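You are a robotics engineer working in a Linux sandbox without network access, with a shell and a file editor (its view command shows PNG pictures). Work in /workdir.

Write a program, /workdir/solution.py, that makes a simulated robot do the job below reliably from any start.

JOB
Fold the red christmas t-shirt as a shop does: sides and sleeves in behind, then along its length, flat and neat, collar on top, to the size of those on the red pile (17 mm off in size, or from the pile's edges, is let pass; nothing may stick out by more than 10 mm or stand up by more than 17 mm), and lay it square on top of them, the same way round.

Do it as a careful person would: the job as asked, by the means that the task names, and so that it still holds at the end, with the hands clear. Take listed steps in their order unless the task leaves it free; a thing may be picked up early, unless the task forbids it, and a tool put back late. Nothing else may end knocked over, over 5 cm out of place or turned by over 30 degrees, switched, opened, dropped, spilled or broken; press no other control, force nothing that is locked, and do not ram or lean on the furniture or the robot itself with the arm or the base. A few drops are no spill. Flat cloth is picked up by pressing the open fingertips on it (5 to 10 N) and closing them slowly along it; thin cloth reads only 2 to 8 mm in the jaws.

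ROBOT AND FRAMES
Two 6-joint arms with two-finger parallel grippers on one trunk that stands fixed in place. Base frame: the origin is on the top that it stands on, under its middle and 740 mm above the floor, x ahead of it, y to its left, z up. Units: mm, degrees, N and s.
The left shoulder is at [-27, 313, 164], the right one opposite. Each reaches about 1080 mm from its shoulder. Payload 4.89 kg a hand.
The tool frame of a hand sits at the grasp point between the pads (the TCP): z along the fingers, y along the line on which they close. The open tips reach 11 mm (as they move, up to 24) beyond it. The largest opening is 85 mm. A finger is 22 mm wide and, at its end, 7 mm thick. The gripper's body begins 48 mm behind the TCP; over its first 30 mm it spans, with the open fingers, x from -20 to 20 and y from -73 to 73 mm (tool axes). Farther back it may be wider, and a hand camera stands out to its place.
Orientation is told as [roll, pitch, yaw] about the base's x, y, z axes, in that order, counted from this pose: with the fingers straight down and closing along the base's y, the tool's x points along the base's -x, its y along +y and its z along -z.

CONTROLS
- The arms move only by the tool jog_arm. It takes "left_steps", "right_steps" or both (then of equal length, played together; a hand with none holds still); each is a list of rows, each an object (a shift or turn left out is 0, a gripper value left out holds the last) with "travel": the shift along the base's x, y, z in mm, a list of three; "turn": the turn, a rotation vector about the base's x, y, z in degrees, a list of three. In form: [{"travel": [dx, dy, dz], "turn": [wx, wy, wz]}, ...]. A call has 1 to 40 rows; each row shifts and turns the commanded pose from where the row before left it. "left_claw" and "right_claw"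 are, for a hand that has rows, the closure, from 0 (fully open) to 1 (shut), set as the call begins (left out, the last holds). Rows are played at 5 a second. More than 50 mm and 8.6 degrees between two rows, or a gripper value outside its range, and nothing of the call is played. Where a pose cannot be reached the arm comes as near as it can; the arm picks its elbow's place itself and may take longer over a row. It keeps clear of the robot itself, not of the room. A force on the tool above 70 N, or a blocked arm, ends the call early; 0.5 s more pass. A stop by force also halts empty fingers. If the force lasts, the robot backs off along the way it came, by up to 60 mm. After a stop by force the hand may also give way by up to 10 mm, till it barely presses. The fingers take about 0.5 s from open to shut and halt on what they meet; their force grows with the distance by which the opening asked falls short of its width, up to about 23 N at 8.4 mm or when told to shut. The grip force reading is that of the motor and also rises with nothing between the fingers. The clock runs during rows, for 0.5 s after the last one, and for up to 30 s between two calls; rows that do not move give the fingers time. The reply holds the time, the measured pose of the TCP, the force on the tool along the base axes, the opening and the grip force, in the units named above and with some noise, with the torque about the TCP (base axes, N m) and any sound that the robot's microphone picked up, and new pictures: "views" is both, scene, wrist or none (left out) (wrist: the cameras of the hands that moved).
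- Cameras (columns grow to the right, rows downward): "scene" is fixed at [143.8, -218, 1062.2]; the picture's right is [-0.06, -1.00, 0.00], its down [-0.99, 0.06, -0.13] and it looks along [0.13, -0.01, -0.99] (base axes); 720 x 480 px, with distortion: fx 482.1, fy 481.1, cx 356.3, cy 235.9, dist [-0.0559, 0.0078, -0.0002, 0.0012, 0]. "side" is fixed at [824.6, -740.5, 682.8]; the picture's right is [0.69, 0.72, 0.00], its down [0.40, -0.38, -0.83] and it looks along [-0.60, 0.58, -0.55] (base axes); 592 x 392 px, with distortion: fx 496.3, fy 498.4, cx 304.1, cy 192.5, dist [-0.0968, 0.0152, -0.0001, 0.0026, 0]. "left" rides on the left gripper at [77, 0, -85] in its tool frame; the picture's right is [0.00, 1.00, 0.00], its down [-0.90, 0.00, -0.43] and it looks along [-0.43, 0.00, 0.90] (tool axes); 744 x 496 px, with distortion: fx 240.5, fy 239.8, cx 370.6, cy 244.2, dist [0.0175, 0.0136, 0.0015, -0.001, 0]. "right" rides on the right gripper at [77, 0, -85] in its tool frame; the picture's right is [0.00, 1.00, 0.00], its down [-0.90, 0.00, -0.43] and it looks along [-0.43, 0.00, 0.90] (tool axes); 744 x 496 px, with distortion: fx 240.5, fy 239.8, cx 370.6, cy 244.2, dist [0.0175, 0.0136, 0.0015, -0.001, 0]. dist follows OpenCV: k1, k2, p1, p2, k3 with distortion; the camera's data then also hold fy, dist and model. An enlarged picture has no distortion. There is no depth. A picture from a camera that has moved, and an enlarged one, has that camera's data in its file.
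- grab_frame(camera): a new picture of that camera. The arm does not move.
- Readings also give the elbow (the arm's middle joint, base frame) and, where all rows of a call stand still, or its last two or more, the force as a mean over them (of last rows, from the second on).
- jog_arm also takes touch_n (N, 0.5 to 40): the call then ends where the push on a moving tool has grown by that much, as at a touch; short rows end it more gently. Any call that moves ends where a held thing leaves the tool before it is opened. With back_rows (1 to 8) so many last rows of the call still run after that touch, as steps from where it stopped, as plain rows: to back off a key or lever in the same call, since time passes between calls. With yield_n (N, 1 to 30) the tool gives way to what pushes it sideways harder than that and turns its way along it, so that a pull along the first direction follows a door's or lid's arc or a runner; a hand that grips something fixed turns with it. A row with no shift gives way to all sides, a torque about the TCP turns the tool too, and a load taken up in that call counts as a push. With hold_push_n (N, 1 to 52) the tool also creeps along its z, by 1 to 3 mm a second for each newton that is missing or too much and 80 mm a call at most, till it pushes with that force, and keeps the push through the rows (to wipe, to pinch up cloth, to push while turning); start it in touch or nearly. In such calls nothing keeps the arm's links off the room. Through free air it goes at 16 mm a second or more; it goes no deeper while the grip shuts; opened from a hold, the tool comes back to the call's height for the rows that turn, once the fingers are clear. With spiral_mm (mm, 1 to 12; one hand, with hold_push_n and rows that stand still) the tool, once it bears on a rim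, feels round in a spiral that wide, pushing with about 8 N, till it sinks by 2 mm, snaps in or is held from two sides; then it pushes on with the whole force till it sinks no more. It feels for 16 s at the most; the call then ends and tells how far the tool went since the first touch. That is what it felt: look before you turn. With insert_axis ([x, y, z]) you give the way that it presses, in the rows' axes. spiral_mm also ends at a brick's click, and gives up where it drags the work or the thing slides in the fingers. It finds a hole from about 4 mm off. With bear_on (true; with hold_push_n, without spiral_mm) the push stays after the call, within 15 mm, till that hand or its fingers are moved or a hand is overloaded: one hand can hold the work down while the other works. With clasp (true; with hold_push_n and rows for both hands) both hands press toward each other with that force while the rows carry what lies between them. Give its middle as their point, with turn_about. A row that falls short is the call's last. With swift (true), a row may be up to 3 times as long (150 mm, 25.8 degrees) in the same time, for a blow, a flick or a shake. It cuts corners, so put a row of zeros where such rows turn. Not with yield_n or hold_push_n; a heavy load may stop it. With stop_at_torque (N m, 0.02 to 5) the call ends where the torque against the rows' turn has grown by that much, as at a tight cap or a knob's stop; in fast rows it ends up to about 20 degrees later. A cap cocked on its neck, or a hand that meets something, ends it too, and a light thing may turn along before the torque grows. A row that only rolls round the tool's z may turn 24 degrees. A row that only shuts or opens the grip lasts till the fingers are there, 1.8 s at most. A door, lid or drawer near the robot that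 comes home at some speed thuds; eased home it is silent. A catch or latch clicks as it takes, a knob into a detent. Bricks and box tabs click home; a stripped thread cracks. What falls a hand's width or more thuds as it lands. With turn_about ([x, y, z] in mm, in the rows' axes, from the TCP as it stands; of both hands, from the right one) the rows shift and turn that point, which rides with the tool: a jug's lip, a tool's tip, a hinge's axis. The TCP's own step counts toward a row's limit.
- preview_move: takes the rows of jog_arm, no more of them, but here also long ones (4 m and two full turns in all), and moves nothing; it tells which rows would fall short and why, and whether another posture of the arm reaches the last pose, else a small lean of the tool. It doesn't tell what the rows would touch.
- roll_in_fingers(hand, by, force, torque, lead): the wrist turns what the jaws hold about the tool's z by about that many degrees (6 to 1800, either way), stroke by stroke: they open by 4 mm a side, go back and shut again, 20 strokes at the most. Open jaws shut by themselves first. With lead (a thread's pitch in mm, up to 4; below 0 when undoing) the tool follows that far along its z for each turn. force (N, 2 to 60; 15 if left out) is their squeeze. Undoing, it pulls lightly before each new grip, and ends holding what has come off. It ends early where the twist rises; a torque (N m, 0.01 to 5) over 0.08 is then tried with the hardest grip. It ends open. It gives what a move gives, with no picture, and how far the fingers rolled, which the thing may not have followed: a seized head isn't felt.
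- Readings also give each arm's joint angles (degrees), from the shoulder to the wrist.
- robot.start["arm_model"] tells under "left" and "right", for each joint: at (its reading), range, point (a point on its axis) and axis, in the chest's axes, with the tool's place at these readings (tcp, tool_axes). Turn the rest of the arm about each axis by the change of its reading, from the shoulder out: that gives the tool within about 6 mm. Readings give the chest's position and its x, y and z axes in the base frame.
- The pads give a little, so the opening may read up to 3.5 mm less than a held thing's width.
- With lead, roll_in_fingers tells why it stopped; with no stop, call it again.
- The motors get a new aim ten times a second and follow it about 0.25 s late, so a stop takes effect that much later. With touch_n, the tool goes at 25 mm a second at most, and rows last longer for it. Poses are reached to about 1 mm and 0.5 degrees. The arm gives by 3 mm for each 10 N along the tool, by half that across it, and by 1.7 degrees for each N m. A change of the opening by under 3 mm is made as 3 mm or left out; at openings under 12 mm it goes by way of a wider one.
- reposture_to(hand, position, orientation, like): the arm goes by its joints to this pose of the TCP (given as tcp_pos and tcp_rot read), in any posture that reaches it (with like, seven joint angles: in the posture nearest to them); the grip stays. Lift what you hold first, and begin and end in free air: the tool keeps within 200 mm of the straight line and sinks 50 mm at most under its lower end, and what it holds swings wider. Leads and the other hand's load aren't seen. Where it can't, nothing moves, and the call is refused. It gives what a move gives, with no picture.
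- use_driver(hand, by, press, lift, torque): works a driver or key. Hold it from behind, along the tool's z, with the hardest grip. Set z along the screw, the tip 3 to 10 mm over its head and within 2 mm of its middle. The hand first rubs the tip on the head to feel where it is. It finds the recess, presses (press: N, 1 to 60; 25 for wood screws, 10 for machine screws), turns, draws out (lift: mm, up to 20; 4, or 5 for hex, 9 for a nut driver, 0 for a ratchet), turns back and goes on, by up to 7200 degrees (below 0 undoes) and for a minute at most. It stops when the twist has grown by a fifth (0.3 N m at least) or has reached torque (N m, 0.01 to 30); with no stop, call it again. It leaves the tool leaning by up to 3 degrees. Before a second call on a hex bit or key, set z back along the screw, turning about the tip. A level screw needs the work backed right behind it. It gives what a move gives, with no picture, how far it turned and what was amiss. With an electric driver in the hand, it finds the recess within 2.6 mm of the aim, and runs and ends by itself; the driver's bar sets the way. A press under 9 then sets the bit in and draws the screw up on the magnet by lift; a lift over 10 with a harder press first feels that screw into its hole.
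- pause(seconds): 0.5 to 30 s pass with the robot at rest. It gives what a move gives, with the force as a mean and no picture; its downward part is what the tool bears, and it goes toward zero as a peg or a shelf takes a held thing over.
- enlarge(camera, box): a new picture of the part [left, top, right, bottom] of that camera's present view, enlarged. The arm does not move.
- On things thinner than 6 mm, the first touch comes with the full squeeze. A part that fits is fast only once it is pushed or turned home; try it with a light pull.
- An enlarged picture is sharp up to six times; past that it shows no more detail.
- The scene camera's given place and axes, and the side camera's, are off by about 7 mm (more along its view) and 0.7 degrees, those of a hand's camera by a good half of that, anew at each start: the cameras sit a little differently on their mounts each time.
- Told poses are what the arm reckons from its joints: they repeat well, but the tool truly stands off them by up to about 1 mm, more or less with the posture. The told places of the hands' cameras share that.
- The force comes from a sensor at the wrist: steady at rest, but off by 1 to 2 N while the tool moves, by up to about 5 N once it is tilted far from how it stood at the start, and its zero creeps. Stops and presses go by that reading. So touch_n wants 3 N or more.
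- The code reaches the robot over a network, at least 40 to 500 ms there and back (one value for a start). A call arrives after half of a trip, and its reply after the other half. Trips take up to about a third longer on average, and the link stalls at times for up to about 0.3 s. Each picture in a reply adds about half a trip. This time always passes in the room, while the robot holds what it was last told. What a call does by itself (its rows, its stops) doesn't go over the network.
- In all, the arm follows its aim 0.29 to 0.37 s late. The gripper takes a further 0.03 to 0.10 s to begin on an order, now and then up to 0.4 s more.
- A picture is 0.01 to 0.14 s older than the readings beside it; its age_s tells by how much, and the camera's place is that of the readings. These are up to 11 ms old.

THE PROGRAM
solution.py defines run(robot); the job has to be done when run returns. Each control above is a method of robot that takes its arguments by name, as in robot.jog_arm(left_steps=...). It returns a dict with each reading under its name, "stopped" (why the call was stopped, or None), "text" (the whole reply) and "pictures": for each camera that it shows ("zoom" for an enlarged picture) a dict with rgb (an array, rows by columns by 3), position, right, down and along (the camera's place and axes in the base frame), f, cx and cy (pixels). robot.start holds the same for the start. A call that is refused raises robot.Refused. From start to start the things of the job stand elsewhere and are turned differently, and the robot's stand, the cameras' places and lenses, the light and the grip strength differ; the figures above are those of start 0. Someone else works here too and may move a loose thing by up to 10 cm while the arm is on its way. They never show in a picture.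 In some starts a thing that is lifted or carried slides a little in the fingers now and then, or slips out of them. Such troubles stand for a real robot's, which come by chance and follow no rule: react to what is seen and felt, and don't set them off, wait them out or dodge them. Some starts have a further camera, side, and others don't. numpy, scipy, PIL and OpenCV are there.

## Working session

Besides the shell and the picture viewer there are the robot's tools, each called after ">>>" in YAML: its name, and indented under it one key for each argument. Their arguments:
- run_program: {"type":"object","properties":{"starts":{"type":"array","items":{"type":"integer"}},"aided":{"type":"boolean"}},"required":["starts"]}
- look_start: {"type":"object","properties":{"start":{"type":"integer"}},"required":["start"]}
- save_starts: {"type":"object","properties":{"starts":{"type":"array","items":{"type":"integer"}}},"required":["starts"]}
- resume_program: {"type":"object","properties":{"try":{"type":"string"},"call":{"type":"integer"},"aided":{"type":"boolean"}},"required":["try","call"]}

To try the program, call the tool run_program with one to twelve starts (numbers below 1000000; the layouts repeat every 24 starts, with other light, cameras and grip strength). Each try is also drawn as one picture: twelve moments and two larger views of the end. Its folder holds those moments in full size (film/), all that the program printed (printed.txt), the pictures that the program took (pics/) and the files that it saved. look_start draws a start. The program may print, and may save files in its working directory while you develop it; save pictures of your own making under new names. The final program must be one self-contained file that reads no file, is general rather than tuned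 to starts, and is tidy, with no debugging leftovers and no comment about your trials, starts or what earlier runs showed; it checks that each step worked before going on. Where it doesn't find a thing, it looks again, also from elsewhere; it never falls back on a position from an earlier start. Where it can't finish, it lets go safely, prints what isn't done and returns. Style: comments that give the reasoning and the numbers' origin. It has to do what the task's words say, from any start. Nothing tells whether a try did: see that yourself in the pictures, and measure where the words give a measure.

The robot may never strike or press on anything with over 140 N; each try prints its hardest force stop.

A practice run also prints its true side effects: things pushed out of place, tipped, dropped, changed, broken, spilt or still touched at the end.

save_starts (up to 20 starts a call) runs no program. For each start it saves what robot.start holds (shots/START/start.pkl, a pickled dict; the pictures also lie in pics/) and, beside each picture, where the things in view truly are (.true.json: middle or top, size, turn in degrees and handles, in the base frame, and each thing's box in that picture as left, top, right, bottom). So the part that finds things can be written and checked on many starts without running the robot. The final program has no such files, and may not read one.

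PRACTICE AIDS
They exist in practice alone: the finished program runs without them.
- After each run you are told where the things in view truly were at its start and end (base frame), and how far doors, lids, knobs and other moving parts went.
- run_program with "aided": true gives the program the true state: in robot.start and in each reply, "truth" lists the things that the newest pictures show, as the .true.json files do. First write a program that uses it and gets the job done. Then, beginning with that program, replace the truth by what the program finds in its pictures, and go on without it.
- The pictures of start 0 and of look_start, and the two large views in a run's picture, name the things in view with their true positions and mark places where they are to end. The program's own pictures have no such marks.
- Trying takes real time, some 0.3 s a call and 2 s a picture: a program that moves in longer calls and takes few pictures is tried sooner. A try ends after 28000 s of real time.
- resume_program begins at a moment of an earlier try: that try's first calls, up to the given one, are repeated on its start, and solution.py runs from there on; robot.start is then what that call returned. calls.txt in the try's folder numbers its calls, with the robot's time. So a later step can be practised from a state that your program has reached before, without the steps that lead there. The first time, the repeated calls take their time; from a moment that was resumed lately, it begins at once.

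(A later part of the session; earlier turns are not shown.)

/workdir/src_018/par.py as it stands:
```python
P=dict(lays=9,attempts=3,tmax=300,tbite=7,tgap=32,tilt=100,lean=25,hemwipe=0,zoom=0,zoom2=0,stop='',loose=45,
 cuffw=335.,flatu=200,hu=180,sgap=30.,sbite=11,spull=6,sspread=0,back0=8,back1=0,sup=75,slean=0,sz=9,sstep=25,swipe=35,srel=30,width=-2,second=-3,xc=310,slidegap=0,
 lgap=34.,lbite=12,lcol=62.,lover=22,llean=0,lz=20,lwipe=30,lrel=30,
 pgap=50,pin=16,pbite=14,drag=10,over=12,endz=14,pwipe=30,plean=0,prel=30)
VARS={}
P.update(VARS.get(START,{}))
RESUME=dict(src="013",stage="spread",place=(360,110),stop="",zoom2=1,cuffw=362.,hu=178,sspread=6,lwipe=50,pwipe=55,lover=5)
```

```bash
cd /workdir && cat src/par.py && wc -l src/*.py solution.py && ls runs | tail -5
```

```text
P=dict(lays=14,attempts=2,tmax=400,tbite=7,tgap=32,tilt=100,lean=25,zoom=0,stop='',loose=45,hv=2,hvs=[],strain=20,
 hu=(178,174),sv=(1,1),sbite=11,g0=11,g1=8,sspread=6,back0=-5,back1=-5,back2=-5,wipe2=(10,35),sup=75,sz=9,sstep=25,swipe=35,srel=30,width=2,first=-3,second=-7,xc=345,sliderow=310.,slidemore=5,roll=3,
 lgap=34.,lbite=12,lcol=68.,lover=5,lz=20,lwipe=50,lrel=30,lspread=5,
 pgap=48,pin=16,pout=8,pol=6,drag=10,over=8,endz=16,pwipe=60,prel=30,pspread=5)
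VARS={0:dict(hvs=[1,3],hv=2),3:dict(hvs=[4,2],hv=1),10:dict(hvs=[1,3],hv=2),12:dict(hvs=[2,4],hv=3),15:dict(hvs=[3,2],hv=4,sv=(1,0)),17:dict(hvs=[4,1],hv=2,sv=(1,0)),22:dict(hvs=[2,3],hv=1),
 19:dict(sv=(1,0),sliderow=232.),1:dict(hv=1),9:dict(hv=4),8:dict(hv=1)}
P.update(VARS.get(START,{}))
RESUME={}
    46 src/a_head.py
   199 src/b_arm.py
   267 src/c_move.py
   233 src/d_see.py
    50 src/dev.py
   210 src/e_table.py
   283 src/f_spread.py
   238 src/g_fold.py
    36 src/h_job.py
     8 src/par.py
    15 src/z_dev.py
  1607 solution.py
  3192 total
019_start23
019_start4
019_start7
019_start8
019_start9
```

>>> run_program:
  starts: [0,3,10,12,15,17,22,19,1,9,8,13]
  aided: true

```text
start 0: the program ran to its end; ended at 340 s after 203 calls; force stops 0; side effects: xmas tee is still touched; picture: runs/020_start0/film.png
truly, at the start (base frame, mm): red christmas t-shirt middle [228.0, -138.0, 26.0], its own corners (two of the hem, then the upper outer ends) [[211.0, -130.0, 1.0], [241.0, -189.0, 1.0], [260.0, -227.0, 5.0], [167.0, -60.0, 1.0]], the middle of its top edge [220.0, -252.0, 1.0], 24% lying open
truly, at the end (base frame, mm): red christmas t-shirt middle [187.0, 266.0, 50.0], its own corners (two of the hem, then the upper outer ends) [[262.0, 276.0, 63.0], [116.0, 236.0, 62.0], [59.0, 273.0, 63.0], [137.0, 121.0, 58.0]], the middle of its top edge [265.0, 311.0, 35.0], 25% lying open; folded red t-shirt middle [128.0, 219.0, 31.0], turned 116.0 degrees; folded red t-shirt middle [121.0, 214.0, 10.0], turned 114.0 degrees

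start 3: the program ran to its end; ended at 406 s after 207 calls; force stops 0; side effects: none; picture: runs/020_start3/film.png
truly, at the start (base frame, mm): red christmas t-shirt middle [191.0, -65.0, 26.0], its own corners (two of the hem, then the upper outer ends) [[175.0, -55.0, 1.0], [197.0, -118.0, 1.0], [212.0, -157.0, 5.0], [140.0, 20.0, 1.0]], the middle of its top edge [170.0, -178.0, 1.0], 24% lying open
truly, at the end (base frame, mm): red christmas t-shirt middle [260.0, -143.0, 11.0], its own corners (two of the hem, then the upper outer ends) [[403.0, -281.0, 8.0], [397.0, 21.0, 8.0], [238.0, 29.0, 40.0], [225.0, -338.0, 18.0]], the middle of its top edge [277.0, -174.0, 16.0], 48% lying open; folded red t-shirt middle [154.0, 201.0, 31.0], turned 117.0 degrees; folded red t-shirt middle [147.0, 197.0, 10.0], turned 115.0 degrees
Trouble: the sides are not folded to the pile's width

start 10: the program ran to its end; ended at 405 s after 239 calls; force stops 0; side effects: none; picture: runs/020_start10/film.png
truly, at the start (base frame, mm): red christmas t-shirt middle [186.0, 91.0, 26.0], its own corners (two of the hem, then the upper outer ends) [[204.0, 85.0, 1.0], [167.0, 141.0, 1.0], [144.0, 176.0, 5.0], [255.0, 21.0, 1.0]], the middle of its top edge [180.0, 206.0, 1.0], 24% lying open
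truly, at the end (base frame, mm): red christmas t-shirt middle [305.0, 124.0, 9.0], its own corners (two of the hem, then the upper outer ends) [[254.0, 320.0, 47.0], [459.0, 263.0, 11.0], [397.0, -64.0, 3.0], [409.0, 109.0, 7.0]], the middle of its top edge [241.0, -37.0, 37.0], 53% lying open; folded red t-shirt middle [125.0, -200.0, 10.0], turned -66.0 degrees; folded red t-shirt middle [119.0, -204.0, 31.0], turned -63.0 degrees
Trouble: the hands can't reach there

start 12: the program ran to its end; ended at 424 s after 230 calls; force stops 0; side effects: none; picture: runs/020_start12/film.png
truly, at the start (base frame, mm): red christmas t-shirt middle [267.0, -135.0, 26.0], its own corners (two of the hem, then the upper outer ends) [[253.0, -122.0, 1.0], [261.0, -188.0, 1.0], [267.0, -230.0, 5.0], [236.0, -42.0, 1.0]], the middle of its top edge [221.0, -241.0, 1.0], 24% lying open
truly, at the end (base frame, mm): red christmas t-shirt middle [282.0, -49.0, 5.0], its own corners (two of the hem, then the upper outer ends) [[471.0, -215.0, -22.0], [470.0, 85.0, -26.0], [164.0, 152.0, 3.0], [164.0, -227.0, 25.0]], the middle of its top edge [268.0, -36.0, 7.0], 66% lying open; folded red t-shirt middle [277.0, 292.0, 31.0], turned 75.0 degrees; folded red t-shirt middle [268.0, 292.0, 10.0], turned 73.0 degrees

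start 15: the program ran to its end; ended at 452 s after 280 calls; force stops 0; side effects: none; picture: runs/020_start15/film.png
truly, at the start (base frame, mm): red christmas t-shirt middle [184.0, 138.0, 26.0], its own corners (two of the hem, then the upper outer ends) [[202.0, 133.0, 1.0], [162.0, 187.0, 1.0], [137.0, 220.0, 5.0], [257.0, 72.0, 1.0]], the middle of its top edge [172.0, 252.0, 1.0], 24% lying open
truly, at the end (base frame, mm): red christmas t-shirt middle [331.0, 130.0, 33.0], its own corners (two of the hem, then the upper outer ends) [[332.0, 142.0, 77.0], [330.0, 111.0, 92.0], [360.0, 46.0, 56.0], [327.0, 194.0, 38.0]], the middle of its top edge [289.0, 130.0, 41.0], 14% lying open; folded red t-shirt middle [131.0, -200.0, 31.0], turned -81.0 degrees; folded red t-shirt middle [142.0, -189.0, 10.0], turned -84.0 degrees
Trying again: the fingers caught no cloth
Trouble: there is no free way

start 17: the program ran to its end; ended at 414 s after 252 calls; force stops 1, the hardest at 70 N; side effects: none; picture: runs/020_start17/film.png
truly, at the start (base frame, mm): red christmas t-shirt middle [220.0, 128.0, 26.0], its own corners (two of the hem, then the upper outer ends) [[238.0, 123.0, 1.0], [199.0, 177.0, 1.0], [173.0, 210.0, 5.0], [293.0, 62.0, 1.0]], the middle of its top edge [207.0, 242.0, 1.0], 24% lying open
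truly, at the end (base frame, mm): red christmas t-shirt middle [243.0, 101.0, 13.0], its own corners (two of the hem, then the upper outer ends) [[406.0, 72.0, 2.0], [206.0, -75.0, 36.0], [188.0, -68.0, 9.0], [191.0, 335.0, 14.0]], the middle of its top edge [257.0, 170.0, 31.0], 40% lying open; folded red t-shirt middle [125.0, -189.0, 31.0], turned -74.0 degrees; folded red t-shirt middle [105.0, -219.0, 10.0], turned -92.0 degrees
Trying again: a move ended early: stopped in row 9 (right hand): the held thing left the tool; the commanded pose is now the measured one
Trying again: a move ended early: stopped in row 17 (right hand): the force on the tool passed its limit at 70 N (the readings are from after the stop); the commanded pose is now the measured one
Trying again: a move ended early: stopped in row 3 (left hand): the held thing left the tool; the commanded pose is now the measured one

start 22: the program ran to its end; ended at 425 s after 197 calls; force stops 0; side effects: none; picture: runs/020_start22/film.png
truly, at the start (base frame, mm): red christmas t-shirt middle [158.0, 199.0, 26.0], its own corners (two of the hem, then the upper outer ends) [[172.0, 186.0, 1.0], [164.0, 253.0, 1.0], [158.0, 294.0, 5.0], [190.0, 106.0, 1.0]], the middle of its top edge [203.0, 305.0, 1.0], 24% lying open
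truly, at the end (base frame, mm): red christmas t-shirt middle [365.0, 124.0, 5.0], its own corners (two of the hem, then the upper outer ends) [[492.0, -121.0, 10.0], [194.0, -73.0, 6.0], [232.0, 258.0, 1.0], [526.0, 237.0, 25.0]], the middle of its top edge [385.0, 320.0, 2.0], 89% lying open; folded red t-shirt middle [126.0, -223.0, 31.0], turned -105.0 degrees; folded red t-shirt middle [135.0, -223.0, 10.0], turned -107.0 degrees
Trying again: a move ended early: stopped in row 3 (left hand): the held thing left the tool; the commanded pose is now the measured one

start 19: the program ran to its end; ended at 407 s after 218 calls; force stops 0; side effects: none; picture: runs/020_start19/film.png
truly, at the start (base frame, mm): red christmas t-shirt middle [165.0, -84.0, 26.0], its own corners (two of the hem, then the upper outer ends) [[148.0, -74.0, 1.0], [172.0, -137.0, 1.0], [187.0, -176.0, 5.0], [112.0, 0.0, 1.0]], the middle of its top edge [146.0, -197.0, 1.0], 24% lying open; folded red t-shirt middle [297.0, 217.0, 31.0], turned 88.0 degrees; folded red t-shirt middle [287.0, 216.0, 10.0], turned 85.0 degrees
truly, at the end (base frame, mm): red christmas t-shirt middle [311.0, -114.0, -2.0], its own corners (two of the hem, then the upper outer ends) [[109.0, 66.0, 8.0], [405.0, 120.0, 16.0], [470.0, -163.0, -109.0], [136.0, -255.0, 1.0]], the middle of its top edge [358.0, -307.0, 2.0], 88% lying open; folded red t-shirt middle [297.0, 220.0, 31.0], turned 90.0 degrees; folded red t-shirt middle [287.0, 217.0, 10.0], turned 88.0 degrees
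Trouble: the first fold lies too far from its line

start 1: the program ran to its end; ended at 419 s after 246 calls; force stops 0; side effects: none; picture: runs/020_start1/film.png
truly, at the start (base frame, mm): red christmas t-shirt middle [124.0, -143.0, 26.0], its own corners (two of the hem, then the upper outer ends) [[105.0, -142.0, 1.0], [155.0, -186.0, 1.0], [187.0, -214.0, 5.0], [39.0, -93.0, 1.0]], the middle of its top edge [160.0, -252.0, 1.0], 24% lying open
truly, at the end (base frame, mm): red christmas t-shirt middle [245.0, -160.0, 16.0], its own corners (two of the hem, then the upper outer ends) [[305.0, -108.0, 10.0], [251.0, 14.0, 37.0], [314.0, -55.0, 1.0], [250.0, -343.0, 30.0]], the middle of its top edge [241.0, -275.0, 1.0], 31% lying open; folded red t-shirt middle [194.0, 184.0, 31.0], turned 114.0 degrees; folded red t-shirt middle [186.0, 177.0, 10.0], turned 111.0 degrees
Trouble: the sides are not folded to the pile's width

start 9: the program ran to its end; ended at 415 s after 255 calls; force stops 0; side effects: none; picture: runs/020_start9/film.png
truly, at the start (base frame, mm): red christmas t-shirt middle [218.0, 116.0, 26.0], its own corners (two of the hem, then the upper outer ends) [[235.0, 108.0, 1.0], [206.0, 168.0, 1.0], [188.0, 206.0, 5.0], [277.0, 37.0, 1.0]], the middle of its top edge [228.0, 231.0, 1.0], 24% lying open
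truly, at the end (base frame, mm): red christmas t-shirt middle [320.0, 106.0, 38.0], its own corners (two of the hem, then the upper outer ends) [[298.0, 96.0, 3.0], [269.0, 99.0, 1.0], [275.0, 64.0, 3.0], [377.0, 89.0, 1.0]], the middle of its top edge [336.0, 94.0, 98.0], 14% lying open; folded red t-shirt middle [133.0, -228.0, 31.0], turned -90.0 degrees; folded red t-shirt middle [143.0, -225.0, 10.0], turned -93.0 degrees
Trying again: the fingers caught no cloth
Trouble: there is no free way
Trying again: the shirt's tail is not to be seen
Trying again: the shirt's tail is not to be seen

start 8: the program ran to its end; ended at 356 s after 226 calls; force stops 0; side effects: none; picture: runs/020_start8/film.png
truly, at the start (base frame, mm): red christmas t-shirt middle [227.0, 110.0, 26.0], its own corners (two of the hem, then the upper outer ends) [[243.0, 100.0, 1.0], [221.0, 163.0, 1.0], [206.0, 202.0, 5.0], [278.0, 25.0, 1.0]], the middle of its top edge [248.0, 223.0, 1.0], 24% lying open
truly, at the end (base frame, mm): red christmas t-shirt middle [119.0, -200.0, 54.0], its own corners (two of the hem, then the upper outer ends) [[105.0, -252.0, 71.0], [225.0, -273.0, 70.0], [-19.0, -198.0, 2.0], [176.0, -222.0, 70.0]], the middle of its top edge [168.0, -107.0, 15.0], 30% lying open; folded red t-shirt middle [145.0, -207.0, 31.0], turned -95.0 degrees; folded red t-shirt middle [155.0, -209.0, 10.0], turned -98.0 degrees
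Trying again: the fingers caught no cloth

start 13: the program ran to its end; ended at 412 s after 219 calls; force stops 0; side effects: none; picture: runs/020_start13/film.png
truly, at the start (base frame, mm): red christmas t-shirt middle [123.0, 162.0, 26.0], its own corners (two of the hem, then the upper outer ends) [[139.0, 152.0, 1.0], [116.0, 215.0, 1.0], [101.0, 254.0, 5.0], [175.0, 78.0, 1.0]], the middle of its top edge [143.0, 275.0, 1.0], 24% lying open; folded red t-shirt middle [176.0, -175.0, 31.0], turned -72.0 degrees; folded red t-shirt middle [185.0, -165.0, 10.0], turned -74.0 degrees
truly, at the end (base frame, mm): red christmas t-shirt middle [127.0, -200.0, 54.0], its own corners (two of the hem, then the upper outer ends) [[179.0, -66.0, 2.0], [49.0, -178.0, 83.0], [148.0, -242.0, 82.0], [14.0, -211.0, 1.0]], the middle of its top edge [209.0, -275.0, 32.0], 29% lying open; folded red t-shirt middle [176.0, -175.0, 31.0], turned -72.0 degrees; folded red t-shirt middle [185.0, -165.0, 10.0], turned -74.0 degrees
```

```bash
cd /workdir && cat src/a_head.py src/b_arm.py src/c_move.py
```

```text
import contextlib
import itertools
from collections import namedtuple

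import cv2
import numpy as np
from scipy import ndimage, optimize, spatial
from scipy.spatial.transform import Rotation

HANDS = ("left", "right")
UP = np.array([0.0, 0.0, 1.0])


class Trouble(Exception):
    """A step did not work; the caller looks again and decides anew."""


class Missed(Trouble):
    """The fingers caught no cloth and have left it as it lay."""


def unit(v):
    v = np.asarray(v, float)
    return v / (np.linalg.norm(v, axis=-1, keepdims=True) + 1e-9)


def heading(degrees):
    return np.stack([np.cos(np.radians(degrees)), np.sin(np.radians(degrees))], -1)


def angle(v):
    return np.degrees(np.arctan2(v[..., 1], v[..., 0]))


def wrap(degrees):
    return (degrees + 180) % 360 - 180


def across(v):
    """v turned a quarter turn anticlockwise."""
    return np.stack([-v[..., 1], v[..., 0]], -1)


def length(v):
    return np.linalg.norm(v, axis=-1)


# ---------------------------------------------------------------------------
# The arms' shape. A hand's pose is six numbers: the place of the shut
# fingertips, the yaw, and the lean (degrees towards x and y) of the wrist.
# ---------------------------------------------------------------------------

TIP = 24.0                      # shut fingertips beyond the TCP (data sheet)
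BASES = np.array([[60.0, 420.0, 0.0], [60.0, -420.0, 0.0]])
# Link lengths as robot.start["arm_model"] gives them.
SHOULDER_Z, UPPER_ARM, FOREARM, WRIST_OFFSET, WRIST_LINK, TOOL_LINK = 164, 425, 392.2, 133.3, 100, 242


def tool_axes(pose):
    yaw, lean = np.radians(pose[..., 3]), np.radians(pose[..., 4:6])
    tilt = length(lean)[..., None] + 1e-9
    k = np.concatenate([across(lean), 0 * tilt], -1) / tilt

    def tilted(x, y):
        v = np.stack([x, y, 0 * x], -1)
        along = (k * v).sum(-1, keepdims=True)
        return v * np.cos(tilt) + np.cross(k, v) * np.sin(tilt) + k * along * (1 - np.cos(tilt))

    x, y = tilted(-np.cos(yaw), -np.sin(yaw)), tilted(-np.sin(yaw), np.cos(yaw))
    return x, y, np.cross(x, y)


def tcp_frame(pose):
    """The TCP's place, and its turn counted from the fingers-down pose."""
    x, y, z = tool_axes(pose)
    return pose[..., :3] - TIP * z, Rotation.from_matrix(np.stack([-x, y, -z], -1))


# Each link is a row of balls: (name, radius, count). The radii are those at
# which preview_move begins to report that the arm would meet the robot.
LINKS = [("shoulder", 90, 2), ("upper", 70, 8), ("elbow", 55, 3), ("forearm", 48, 9),
         ("wrist1", 44, 4), ("wrist2", 44, 3), ("wrist3", 44, 3), ("body", 38, 2),
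         ("knuckles", 15, 5), ("finger", 11, 3), ("finger", 11, 3), ("camera", 15, 2),
         ("load", 0, 3)]
BALL_LINK = np.array([name for name, _, n in LINKS for _ in range(n)])
BALL_RADIUS = np.array([float(r) for _, r, n in LINKS for _ in range(n)])
# The robot's fixed parts: both bases, and the foot, bracket and pole between them.
STAND = [((60, 420, 20), (60, 420, 175), 100, 3), ((60, -420, 20), (60, -420, 175), 100, 3),
         ((0, 0, 10), (0, 0, 50), 55, 2), ((-80, 0, 78), (25, 0, 78), 28, 4),
         ((-8, 0, 80), (-200, 0, 790), 38, 18)]
STAND_BALLS = np.concatenate([np.linspace(a, b, n) for a, b, _, n in STAND])
STAND_RADIUS = np.array([float(r) for _, _, r, n in STAND for _ in range(n)])


def arm_shape(hand, pose, gap):
    """The arm's balls, and how far (about mm) its joints are from their ends."""
    x, y, z = tool_axes(pose)
    side = (-1, 1)[hand]
    tcp = pose[..., :3] - TIP * z
    wrist3 = tcp - TOOL_LINK * z
    out = (wrist3 - BASES[hand])[..., :2]
    swing = angle(out) - side * np.degrees(np.arcsin(np.minimum(WRIST_OFFSET / length(out), 1)))
    ahead = np.concatenate([heading(swing), 0 * swing[..., None]], -1)
    inward = side * np.cross(UP, ahead)
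    link = unit(side * np.cross(z, inward))
    wrist2 = wrist3 - WRIST_LINK * link
    shoulder = BASES[hand] + SHOULDER_Z * UP + 0 * tcp
    far, high = ((wrist2 - shoulder) * ahead).sum(-1), (wrist2 - shoulder)[..., 2]
    reach = np.hypot(far, high)
    rise = np.arctan2(high, far) + np.arccos(np.clip(
        (UPPER_ARM ** 2 + reach ** 2 - FOREARM ** 2) / (2 * UPPER_ARM * reach), -1, 1))
    elbow = shoulder + UPPER_ARM * (np.cos(rise)[..., None] * ahead + np.sin(rise)[..., None] * UP)
    wrist1 = wrist2 - WRIST_OFFSET * inward
    roll = np.degrees(np.arctan2(-(y * link).sum(-1), -(x * link).sum(-1)))
    roll = pose[..., 3] - swing + wrap(roll - pose[..., 3] + swing)
    knuckle, finger, end = (42 + 18 * gap / 85) * y, (gap / 2 + 6) * y, (12 - 12 * gap / 85) * z
    ends = [(shoulder + 70 * inward, shoulder + 142 * inward),
            (shoulder + 138 * inward, elbow + 138 * inward),
            (elbow + 150 * inward, elbow + 7 * inward), (elbow + 7 * inward, wrist1 + 7 * inward),
            (wrist1 - 10 * inward, wrist2), (wrist2 - 20 * link, wrist3 - 30 * link),
            (wrist3 - 15 * z, tcp - 165 * z), (tcp - 130 * z, tcp - 95 * z),
            (tcp - 63 * z - knuckle, tcp - 63 * z + knuckle),
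            (tcp - 35 * z + finger, tcp + end + finger), (tcp - 35 * z - finger, tcp + end - finger),
            (tcp + 80 * x - 92 * z, tcp + 50 * x - 110 * z), (pose[..., :3] - 40 * UP, pose[..., :3] - 140 * UP)]
    balls = np.concatenate([np.linspace(a, b, n, axis=-2) for (a, b), (_, _, n) in zip(ends, LINKS)], -2)
    # A nearly straight elbow is slow, and the last joint ends at 175 degrees.
    slack = np.stack([810 - reach, reach - 130, 2 * (172 - np.abs(roll)), 2 * (165 - np.abs(swing))], -1)
    return balls, slack


def least_distances(loaded):
    """For each ball of the arms, how near each ball of the robot may come.
    The load is the folded shirt that hangs under a hand."""
    n = len(BALL_RADIUS)
    least = np.tile(BALL_RADIUS, 2)[:, None] + np.r_[BALL_RADIUS, BALL_RADIUS, STAND_RADIUS]
    root, load = np.isin(BALL_LINK, ("shoulder", "upper")), BALL_LINK == "load"
    arm = root | np.isin(BALL_LINK, ("elbow", "forearm"))
    hand = ~arm & ~load & (BALL_LINK != "wrist1")
    tested = np.zeros(least.shape, bool)
    tested[:n, n:2 * n] = np.outer(~load, ~load) | loaded * (np.outer(load, root) | np.outer(root, load))
    for k in (0, n):
        tested[k:k + n, k:k + n] = np.outer(hand | loaded * load, root)
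        tested[k:k + n, 2 * n:] = (~root & ~load)[:, None]
    # Two arms that move together lag unequally; the long links sweep widest.
    least[:n, n:2 * n] += 10 + 25 * np.logical_or.outer(*[arm & ~root] * 2)
    least[np.tile(load, 2)] -= 12   # cloth needs none of the margin that the robot keeps
    return np.where(tested, least, -1e3)


LEAST = least_distances(False), least_distances(True)
MAY_TOUCH = np.tile(np.isin(BALL_LINK, ("finger", "load")), 2)


def crowding(poses, gaps, walls, loaded, margin):
    """For pairs of poses [n, 2, 6]: a penalty for links that come nearer than
    the margin to anything, its slope by each pose, and each pair's least room."""
    nudged = poses[None] + 0.1 * np.r_[np.zeros((1, 6)), np.eye(6)][:, None, None]
    shapes = [arm_shape(h, nudged[:, :, h], gaps[h]) for h in (0, 1)]
    balls = np.concatenate([s[0][0] for s in shapes], 1)
    count, n = balls.shape[:2]
    others = np.concatenate([balls, np.broadcast_to(STAND_BALLS, (count,) + STAND_BALLS.shape)], 1)
    square = ((balls ** 2).sum(-1)[:, :, None] + (others ** 2).sum(-1)[:, None]
              - 2 * balls @ others.transpose(0, 2, 1))
    s, i, j = np.nonzero(square < np.maximum(LEAST[loaded] + margin, 0) ** 2 - 1e-3)
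    apart = balls[s, i] - others[s, j]
    depth = LEAST[loaded][i, j] + margin - length(apart)
    push = np.zeros(others.shape)
    np.add.at(push, (s, i), -2 * depth[:, None] * unit(apart))
    np.add.at(push, (s, j), 2 * depth[:, None] * unit(apart))
    push, penalty, worst = push[:, :n], (depth ** 2).sum(), np.zeros(count)
    np.maximum.at(worst, s, depth)
    radius = np.tile(BALL_RADIUS, 2)
    for normal, offset in walls + [(-UP, 0.0)]:
        depth = np.maximum(balls @ normal + radius + margin - offset, 0)
        if normal[2]:
            depth[:, MAY_TOUCH] = 0
        push += 2 * depth[..., None] * normal
        penalty, worst = penalty + (depth ** 2).sum(), np.maximum(worst, depth.max(1))
    slope = np.zeros(poses.shape)
    for h, (moved, slack) in enumerate(shapes):
        depth = np.maximum(margin - slack[0], 0)
        penalty, worst = penalty + (depth ** 2).sum(), np.maximum(worst, depth.max(1))
        slope[:, h] = 10 * (np.einsum("ksbx,sbx->sk", moved[1:] - moved[0], push[:, h * n // 2:(h + 1) * n // 2])
                            - np.einsum("ksb,sb->sk", slack[1:] - slack[0], 2 * depth))
    return penalty, slope, margin - worst


# How far a waypoint may give to make room, at the same cost each: mm in x, y,
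# z, then degrees of yaw, of lean across and of lean along the closing line.
PINCHING = (0, 0, 0, 5, 12, 4)
HOLDING = (0, 0, 0, 5, 15, 15)
ALOFT = (0, 0, 0, 12, 30, 30)
VIEWING = (25, 25, 15, 15, 5, 5)
PASSING = (100, 100, 30, 60, 30, 30)
IDLE = (150, 150, 80, 90, 30, 30)


def at(place, z, yaw, lean=(0, 0), give=HOLDING):
    """A waypoint: a pose, followed by how far it may give."""
    return np.r_[place[0], place[1], z, yaw, lean, give].astype(float)


def make_room(way, gaps, walls, loaded=False, margin=14.0):
    """Bend waypoints [n, 2, 12] as little as needed for the whole way to be
    free. Gives the poses, the cost of the bending and the least room."""
    wish, count = way[..., :6], len(way)
    basis = np.einsum("nhk,kl->nhkl", way[..., 6:], np.eye(6))
    basis[..., 4, 4:] = way[..., 10:11] * heading(wish[..., 3])
    basis[..., 5, 4:] = way[..., 11:12] * heading(wish[..., 3] + 90)
    step = np.diff(wish, axis=0)
    travel = length(step[..., :3]) + 2 * length(step[..., 3:])
    along = np.concatenate([[0]] + [k + np.arange(1, m + 1) / m for k, m in
                                    enumerate(np.ceil(travel.max(1) / 70 + 0.1))])
    blend = np.maximum(1 - np.abs(along[:, None] - np.arange(count)), 0)
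    # A change of 10 degrees in 100 mm costs as much as one unit of give.
    stiff = np.r_[0, 0, 0, 0.3, 1, 1] / (travel[..., None] + 10)

    def bent(x):
        return np.einsum("nhk,nhkl->nhl", x.reshape(count, 2, 6), basis)

    def cost(x):
        bend = bent(x)
        penalty, slope, _ = crowding(np.einsum("sn,nhk->shk", blend, wish + bend), gaps, walls, loaded, margin)
        slope = np.einsum("sn,shk->nhk", blend, slope) / 4
        change = np.diff(bend, axis=0)
        slope[1:] += 2 * stiff * change
        slope[:-1] -= 2 * stiff * change
        return (x @ x + penalty / 4 + (stiff * change ** 2).sum(),
                2 * x + np.einsum("nhl,nhkl->nhk", slope, basis).ravel())

    # Close to its own base an arm has to lean outwards, so the search starts there;
    # with a load, also towards the other arm, which swings the shoulder out of its way.
    out = wish[..., :2] - BASES[:, :2]
    lean = unit(out + (100, 0) - loaded * BASES[:, :2]) * np.maximum(300 + 50 * loaded - length(out), 0)[..., None] / 5
    first = np.zeros(wish.shape)
    first[..., 4:] = np.einsum("nhkl,nhl->nhk", basis[..., 4:, 4:], lean) / np.maximum(way[..., 10:], 15) ** 2
    first = first.ravel() if loaded else min(first.ravel(), 0 * first.ravel(), key=lambda x: cost(x)[0])
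    best = optimize.minimize(cost, first, jac=True, method="L-BFGS-B",
                             options={"maxiter": 90, "ftol": 1e-4})
    poses = wish + bent(best.x)
    room = crowding(np.einsum("sn,nhk->shk", blend, poses), gaps, walls, loaded, margin)[2]
    if not way[0, :, 6:].any():     # from a tight place, any way that is no tighter will do
        room = room - min(room[0] - 1, 0)
    return poses, best.fun, room.min()

# ---------------------------------------------------------------------------
# Moving the arms
# ---------------------------------------------------------------------------

OPEN = 85.0                     # the largest opening
CLEAR = 90.0                    # fingertips this high pass over any heap of one shirt
Choice = namedtuple("Choice", "cost way hands gap")


def parked(hand, yaw=0.0):
    """Out of the way: ahead of the arm's own base and above all cloth."""
    return at((380, 1.1 * BASES[hand, 1]), 260, yaw, give=IDLE)


def lowest(pose, gap):
    """The z of a pose at which its fingers touch the table. A leaning fingertip
    (22 mm wide) touches with its corner, and open fingers are shorter than
    shut ones by about gap^2 / 900."""
    sideways, lengthways = np.abs(heading(pose[3] + np.array([0, 90])) @ np.radians(pose[4:6]))
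    return 11 * sideways + (gap / 2 + 5) * lengthways - gap ** 2 / 900


class Arms:
    """Both arms, with the poses and openings that were last asked of them."""

    def __init__(self, robot):
        self.robot, self.reply = robot, robot.start
        self.poses, self.gaps, self.holding, self.walls = np.zeros((2, 6)), [OPEN, OPEN], [], []
        self.loaded = False
        self.read_back()

    def reading(self, hand, name):
        return np.asarray(self.reply[HANDS[hand] + "_" + name], float)

    def read_back(self):
        """Take the measured poses for the commanded ones."""
        for hand in (0, 1):
            turn = Rotation.from_euler("xyz", self.reading(hand, "tcp_rot"), degrees=True)
            back = turn.apply(UP)
            lean = unit(back[:2]) * np.degrees(np.arccos(min(back[2], 1)))
            yaw = (Rotation.from_rotvec([*across(lean), 0], degrees=True).inv() * turn).as_rotvec(degrees=True)[2]
            yaw = self.poses[hand, 3] + wrap(yaw - self.poses[hand, 3])
            self.poses[hand] = np.r_[self.reading(hand, "tcp_pos") - TIP * back, yaw, lean]

    def here(self, hand, shift=(0, 0, 0), give=HOLDING):
        return np.r_[self.poses[hand] + np.r_[shift, 0, 0, 0], give]

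    def rows(self, poses, step, turn_step):
        """Both hands' rows from here through pairs of poses."""
        rows, frames = [[], []], [tcp_frame(p) for p in self.poses]
        for start, end in zip([self.poses] + list(poses), poses):
            change = end - start
            turn = np.abs(change[:, 3]) + length(change[:, 4:])
            count = int(np.ceil(max((length(change[:, :3]) + 0.45 * turn).max() / step, turn.max() / turn_step) - 0.01))
            for k in range(1, count + 1):
                for hand in (0, 1):
                    place, rot = tcp_frame(start[hand] + change[hand] * k / count)
                    rows[hand].append({"travel": (place - frames[hand][0]).tolist(),
                                       "turn": (rot * frames[hand][1].inv()).as_rotvec(degrees=True).tolist()})
                    frames[hand] = place, rot
        return rows

    def in_reach(self, poses):
        """Whether the robot's own check passes the way too."""
        for coarse in (1, 1.5, 2, 3, 5):
            left, right = self.rows(poses, 45 * coarse, 10 * coarse)
            if len(left) <= 40:
                break
        text = self.robot.preview_move(left_steps=left, right_steps=right)["text"] if left else ""
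        if "fall short" in text: log("    preview", text[:250])  # DEV
        return "fall short" not in text

    def plan(self, tracks):
        """A free way from here through {hand: waypoints}, and its cost. A hand
        without a track steps aside if it is empty and in the way."""
        count = len(next(iter(tracks.values())))
        way = []
        for hand in (0, 1):
            aside = HOLDING if hand in self.holding or self.poses[hand, 2] < CLEAR - 5 else (150, 150, 0, 90, 30, 30)
            way.append([self.here(hand, give=np.zeros(6))]
                       + list(tracks.get(hand, [self.here(hand, give=aside)] * count)))
        # The balls are only a likeness: where the robot objects, more room is left.
        for margin in (14, 26, 40):
            poses, cost, room = make_room(np.stack(way, 1), self.gaps, self.walls, self.loaded, margin)
            if room < 0:
                break
            if self.in_reach(poses[1:]):
                return poses[1:], cost
        raise Trouble("there is no free way")

    def play(self, poses, step=45, gaps=(), rest=0, mend=True, **options):
        """Go through pairs of poses, by at most `step` mm a row, with new
        openings {hand: gap}; then stand still for `rest` rows."""
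        for hand in gaps:
            self.gaps[hand] = gaps[hand]
        rows = [some + [{}] * max(rest, not some) for some in self.rows(poses, step, 8)]
        self.poses, short = poses[-1].copy(), False
        for k in range(0, len(rows[0]), 40):
            for hand, name in enumerate(HANDS):
                options.update({name + "_steps": rows[hand][k:k + 40], name + "_claw": 1 - self.gaps[hand] / OPEN})
            self.reply = self.robot.jog_arm(**options)
            trace_reply(self)  # DEV
            short |= "out of reach" in self.reply["text"]
            if self.reply["stopped"]:
                self.read_back()
                if "touch_n" in options:
                    return
                raise Trouble("a move ended early: %s" % self.reply["stopped"])
        if short:
            # Falling short on the way does no harm if the hands get there in the end.
            self.read_back()
            off = np.abs(self.poses - poses[-1]).max()
            log("short", self.poses - poses[-1])  # DEV
            if off > (25 if mend else 5):
                raise Trouble("a place is out of reach")
            if off > 2 and mend:
                self.play(poses[-1:], mend=False)

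    def move(self, tracks, **options):
        self.play(self.plan(tracks)[0], **options)

    def shift(self, shifts, **options):
        """Short straight moves: {hand: [dx, dy, dz]}."""
        self.move({hand: [self.here(hand, shift)] for hand, shift in shifts.items()}, **options)

    def way_to(self, goals):
        """Poses by which empty hands go up, over and through {hand: waypoints};
        where that way is barred, they go higher or by their parking places."""
        rise = {h: self.here(h, (0, 0, max(0, CLEAR - self.poses[h, 2])), ALOFT) for h in goals}
        tries = []
        for detour in (0, 1, 2):
            tracks = {}
            for h, goal in goals.items():
                via = [np.r_[rise[h][:6] + (goal[0] - rise[h])[:6] * t, PASSING] for t in (1 / 3, 2 / 3)]
                for point in via:
                    point[2], point[8] = max(point[2], CLEAR + 20) + 120 * (detour == 1), 0
                    if detour == 2:
                        point[:3] = parked(h)[:3]
                tracks[h] = [rise[h], *via, *goal]
            try:
                tries.append(self.plan(tracks))
            except Trouble:
                continue
            if tries[-1][1] < 20:
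                break
        if not tries:
            raise Trouble("there is no free way")
        return min(tries, key=lambda found: found[1])[0]

    def choose(self, way, gap, orders=None):
        """Share out the tracks of a way [n, 1 or 2, 12] among the hands. The
        jaws close alike at yaws half a turn apart, so those are tried too.
        Gives the least strained Choice, its way bent to be free."""
        way, choices = np.array(way), []
        for order in orders or ([(0, 1), (1, 0)] if way.shape[1] == 2 else [(0,), (1,)]):
            if len(order) == 2 and (way[:, order[1], 1] - way[:, order[0], 1]).max() > 150:
                continue            # the arms would cross
            turned = []
            for k, hand in enumerate(order):
                options = [way[:, k] + np.eye(12)[3] * 180 * n for n in range(-3, 4)]
                turned.append([t for t in options if arm_shape(hand, t[:, :6], gap)[1][:, 2].min() > -70])
            for tracks in itertools.product(*turned):
                pairs = np.array([[self.here(h) if h in self.holding else parked(h) for h in (0, 1)]] * len(way))
                pairs[:, order] = np.stack(tracks, 1)
                pairs[..., :6], cost, room = make_room(pairs, [gap, gap], self.walls, self.loaded)
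                if room >= 5:
                    cost += sum(abs(pairs[0, h, 3] - self.poses[h, 3]) for h in order) / 200
                    choices.append(Choice(cost, pairs, list(order), gap))
        if not choices:
            raise Trouble("the hands can't reach there")
        best = min(choices, key=lambda choice: choice.cost)
        log("choice", best.cost, best.hands, len(choices))  # DEV
        return best

    def press(self, choice, surface=0.0):
        """Press the fingertips on the cloth at the choice's first waypoints."""
        first, hands, gap = choice.way[0], choice.hands, choice.gap
        goals = {h: [np.r_[first[h, :2], CLEAR, first[h, 3:6], ALOFT], first[h]] for h in hands}
        for other in {0, 1} - set(hands) - set(self.holding):
            goals[other] = [first[other]] * 2
        for hand in hands:
            self.gaps[hand] = gap
        *over, last = self.way_to(goals)

        def down_to(z):
            target = last.copy()
            for h in hands:
                target[h, 2] = z + surface + lowest(last[h], gap)
            return target

        self.play([*over, down_to(30), down_to(8), down_to(0)])
        for _ in range(4):
            # The arm gives 0.3 mm a newton; 5 to 10 N are wanted.
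            missing = np.array([7.5 - self.reading(h, "wrist_force")[2] for h in hands])
            if np.abs(missing).max() < 2.5:
                return
            target = self.poses.copy()
            target[hands, 2] -= 0.3 * missing
            self.play([target])

    def pinch(self, choice, outward, surface=0.0, sweeping=False):
        """Press and close; `outward` points from each hold to the cloth's edge.
        A sweeping hand gives way as it closes, so that its inner finger pins
        the cloth and the outer one gathers it."""
        hands, gap = choice.hands, choice.gap
        outward = np.broadcast_to(outward, (len(hands), 2))
        self.press(choice, surface)
        pressed = self.poses.copy()
        for left in np.linspace(gap, 0, 1 + (int(gap // 12) if np.any(sweeping) else 1))[1:]:
            target = pressed.copy()
            target[hands, :2] -= (outward.T * sweeping).T * (gap - left) / 2
            target[hands, 2] += [lowest(pressed[h], left) - lowest(pressed[h], gap) for h in hands]
            self.play([target], gaps={h: left for h in hands}, rest=3 * (left == 0))
        self.holding += hands
        if not self.holds():
            self.release(30 * outward, hands=hands)
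            raise Missed("the fingers caught no cloth")

    def holds(self):
        # Empty jaws read 0; this cloth reads 1.5 mm or more.
        return all(self.reading(h, "finger_gap") > 0.8 for h in self.holding)

    def check_hold(self):
        if not self.holds():
            raise Trouble("the cloth has slipped from a hand")

    def follow(self, way, **options):
        """Carry the cloth through pairs of waypoints."""
        self.move(dict(enumerate(zip(*way))), **options)
        self.check_hold()

    def stretch(self, most):
        """Draw the hands apart till the cloth is taut. Gives their distance."""
        apart = self.poses[0, :2] - self.poses[1, :2]
        shift = np.r_[unit(apart) * (most - length(apart)) / 2, 0]
        self.shift({0: shift, 1: -shift}, step=8, touch_n=3)
        self.read_back()
        self.check_hold()
        log("span", length(self.poses[0, :2] - self.poses[1, :2]))  # DEV
        return length(self.poses[0, :2] - self.poses[1, :2])

    def release(self, wipe=(0, 0), gap=30.0, hands=None):
        """Open a little, and rise clear. The edge that was held stands between
        the jaws; a low stroke of each hand by `wipe` lays it down first."""
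        hands = list(self.holding if hands is None else hands)
        self.holding = [h for h in self.holding if h not in hands]
        if hands:
            self.play([self.poses], gaps={h: gap for h in hands})
            self.move({h: [self.here(h, (*stroke, 0)), self.here(h, (*stroke, 50), ALOFT)]
                       for h, stroke in zip(hands, np.broadcast_to(wipe, (len(hands), 2)))}, step=14)

    def set_down(self, place):
        """After trouble: lower whatever is still held at a place, let go and rise."""
        self.read_back()
        self.loaded = False
        holding = [h for h in self.holding if self.reading(h, "finger_gap") > 0.5]
        if holding and self.poses[holding, 2].max() > CLEAR:
            shift = place - self.poses[holding, :2].mean(0)
            for tracks in ({h: [self.here(h, (0, 0, max(0, 450 - self.poses[h, 2])), ALOFT),
                                self.here(h, (*shift, max(0, 450 - self.poses[h, 2])), ALOFT),
                                self.here(h, (*shift, CLEAR - self.poses[h, 2]), ALOFT)] for h in holding},
                           {h: [self.here(h, (0, 0, CLEAR - self.poses[h, 2]), PASSING)] for h in holding}):
                with contextlib.suppress(Trouble):
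                    self.move(tracks)
                    break
        with contextlib.suppress(Trouble):
            self.release(hands=[h for h in (0, 1) if h in self.holding or self.poses[h, 2] < CLEAR - 5])
```

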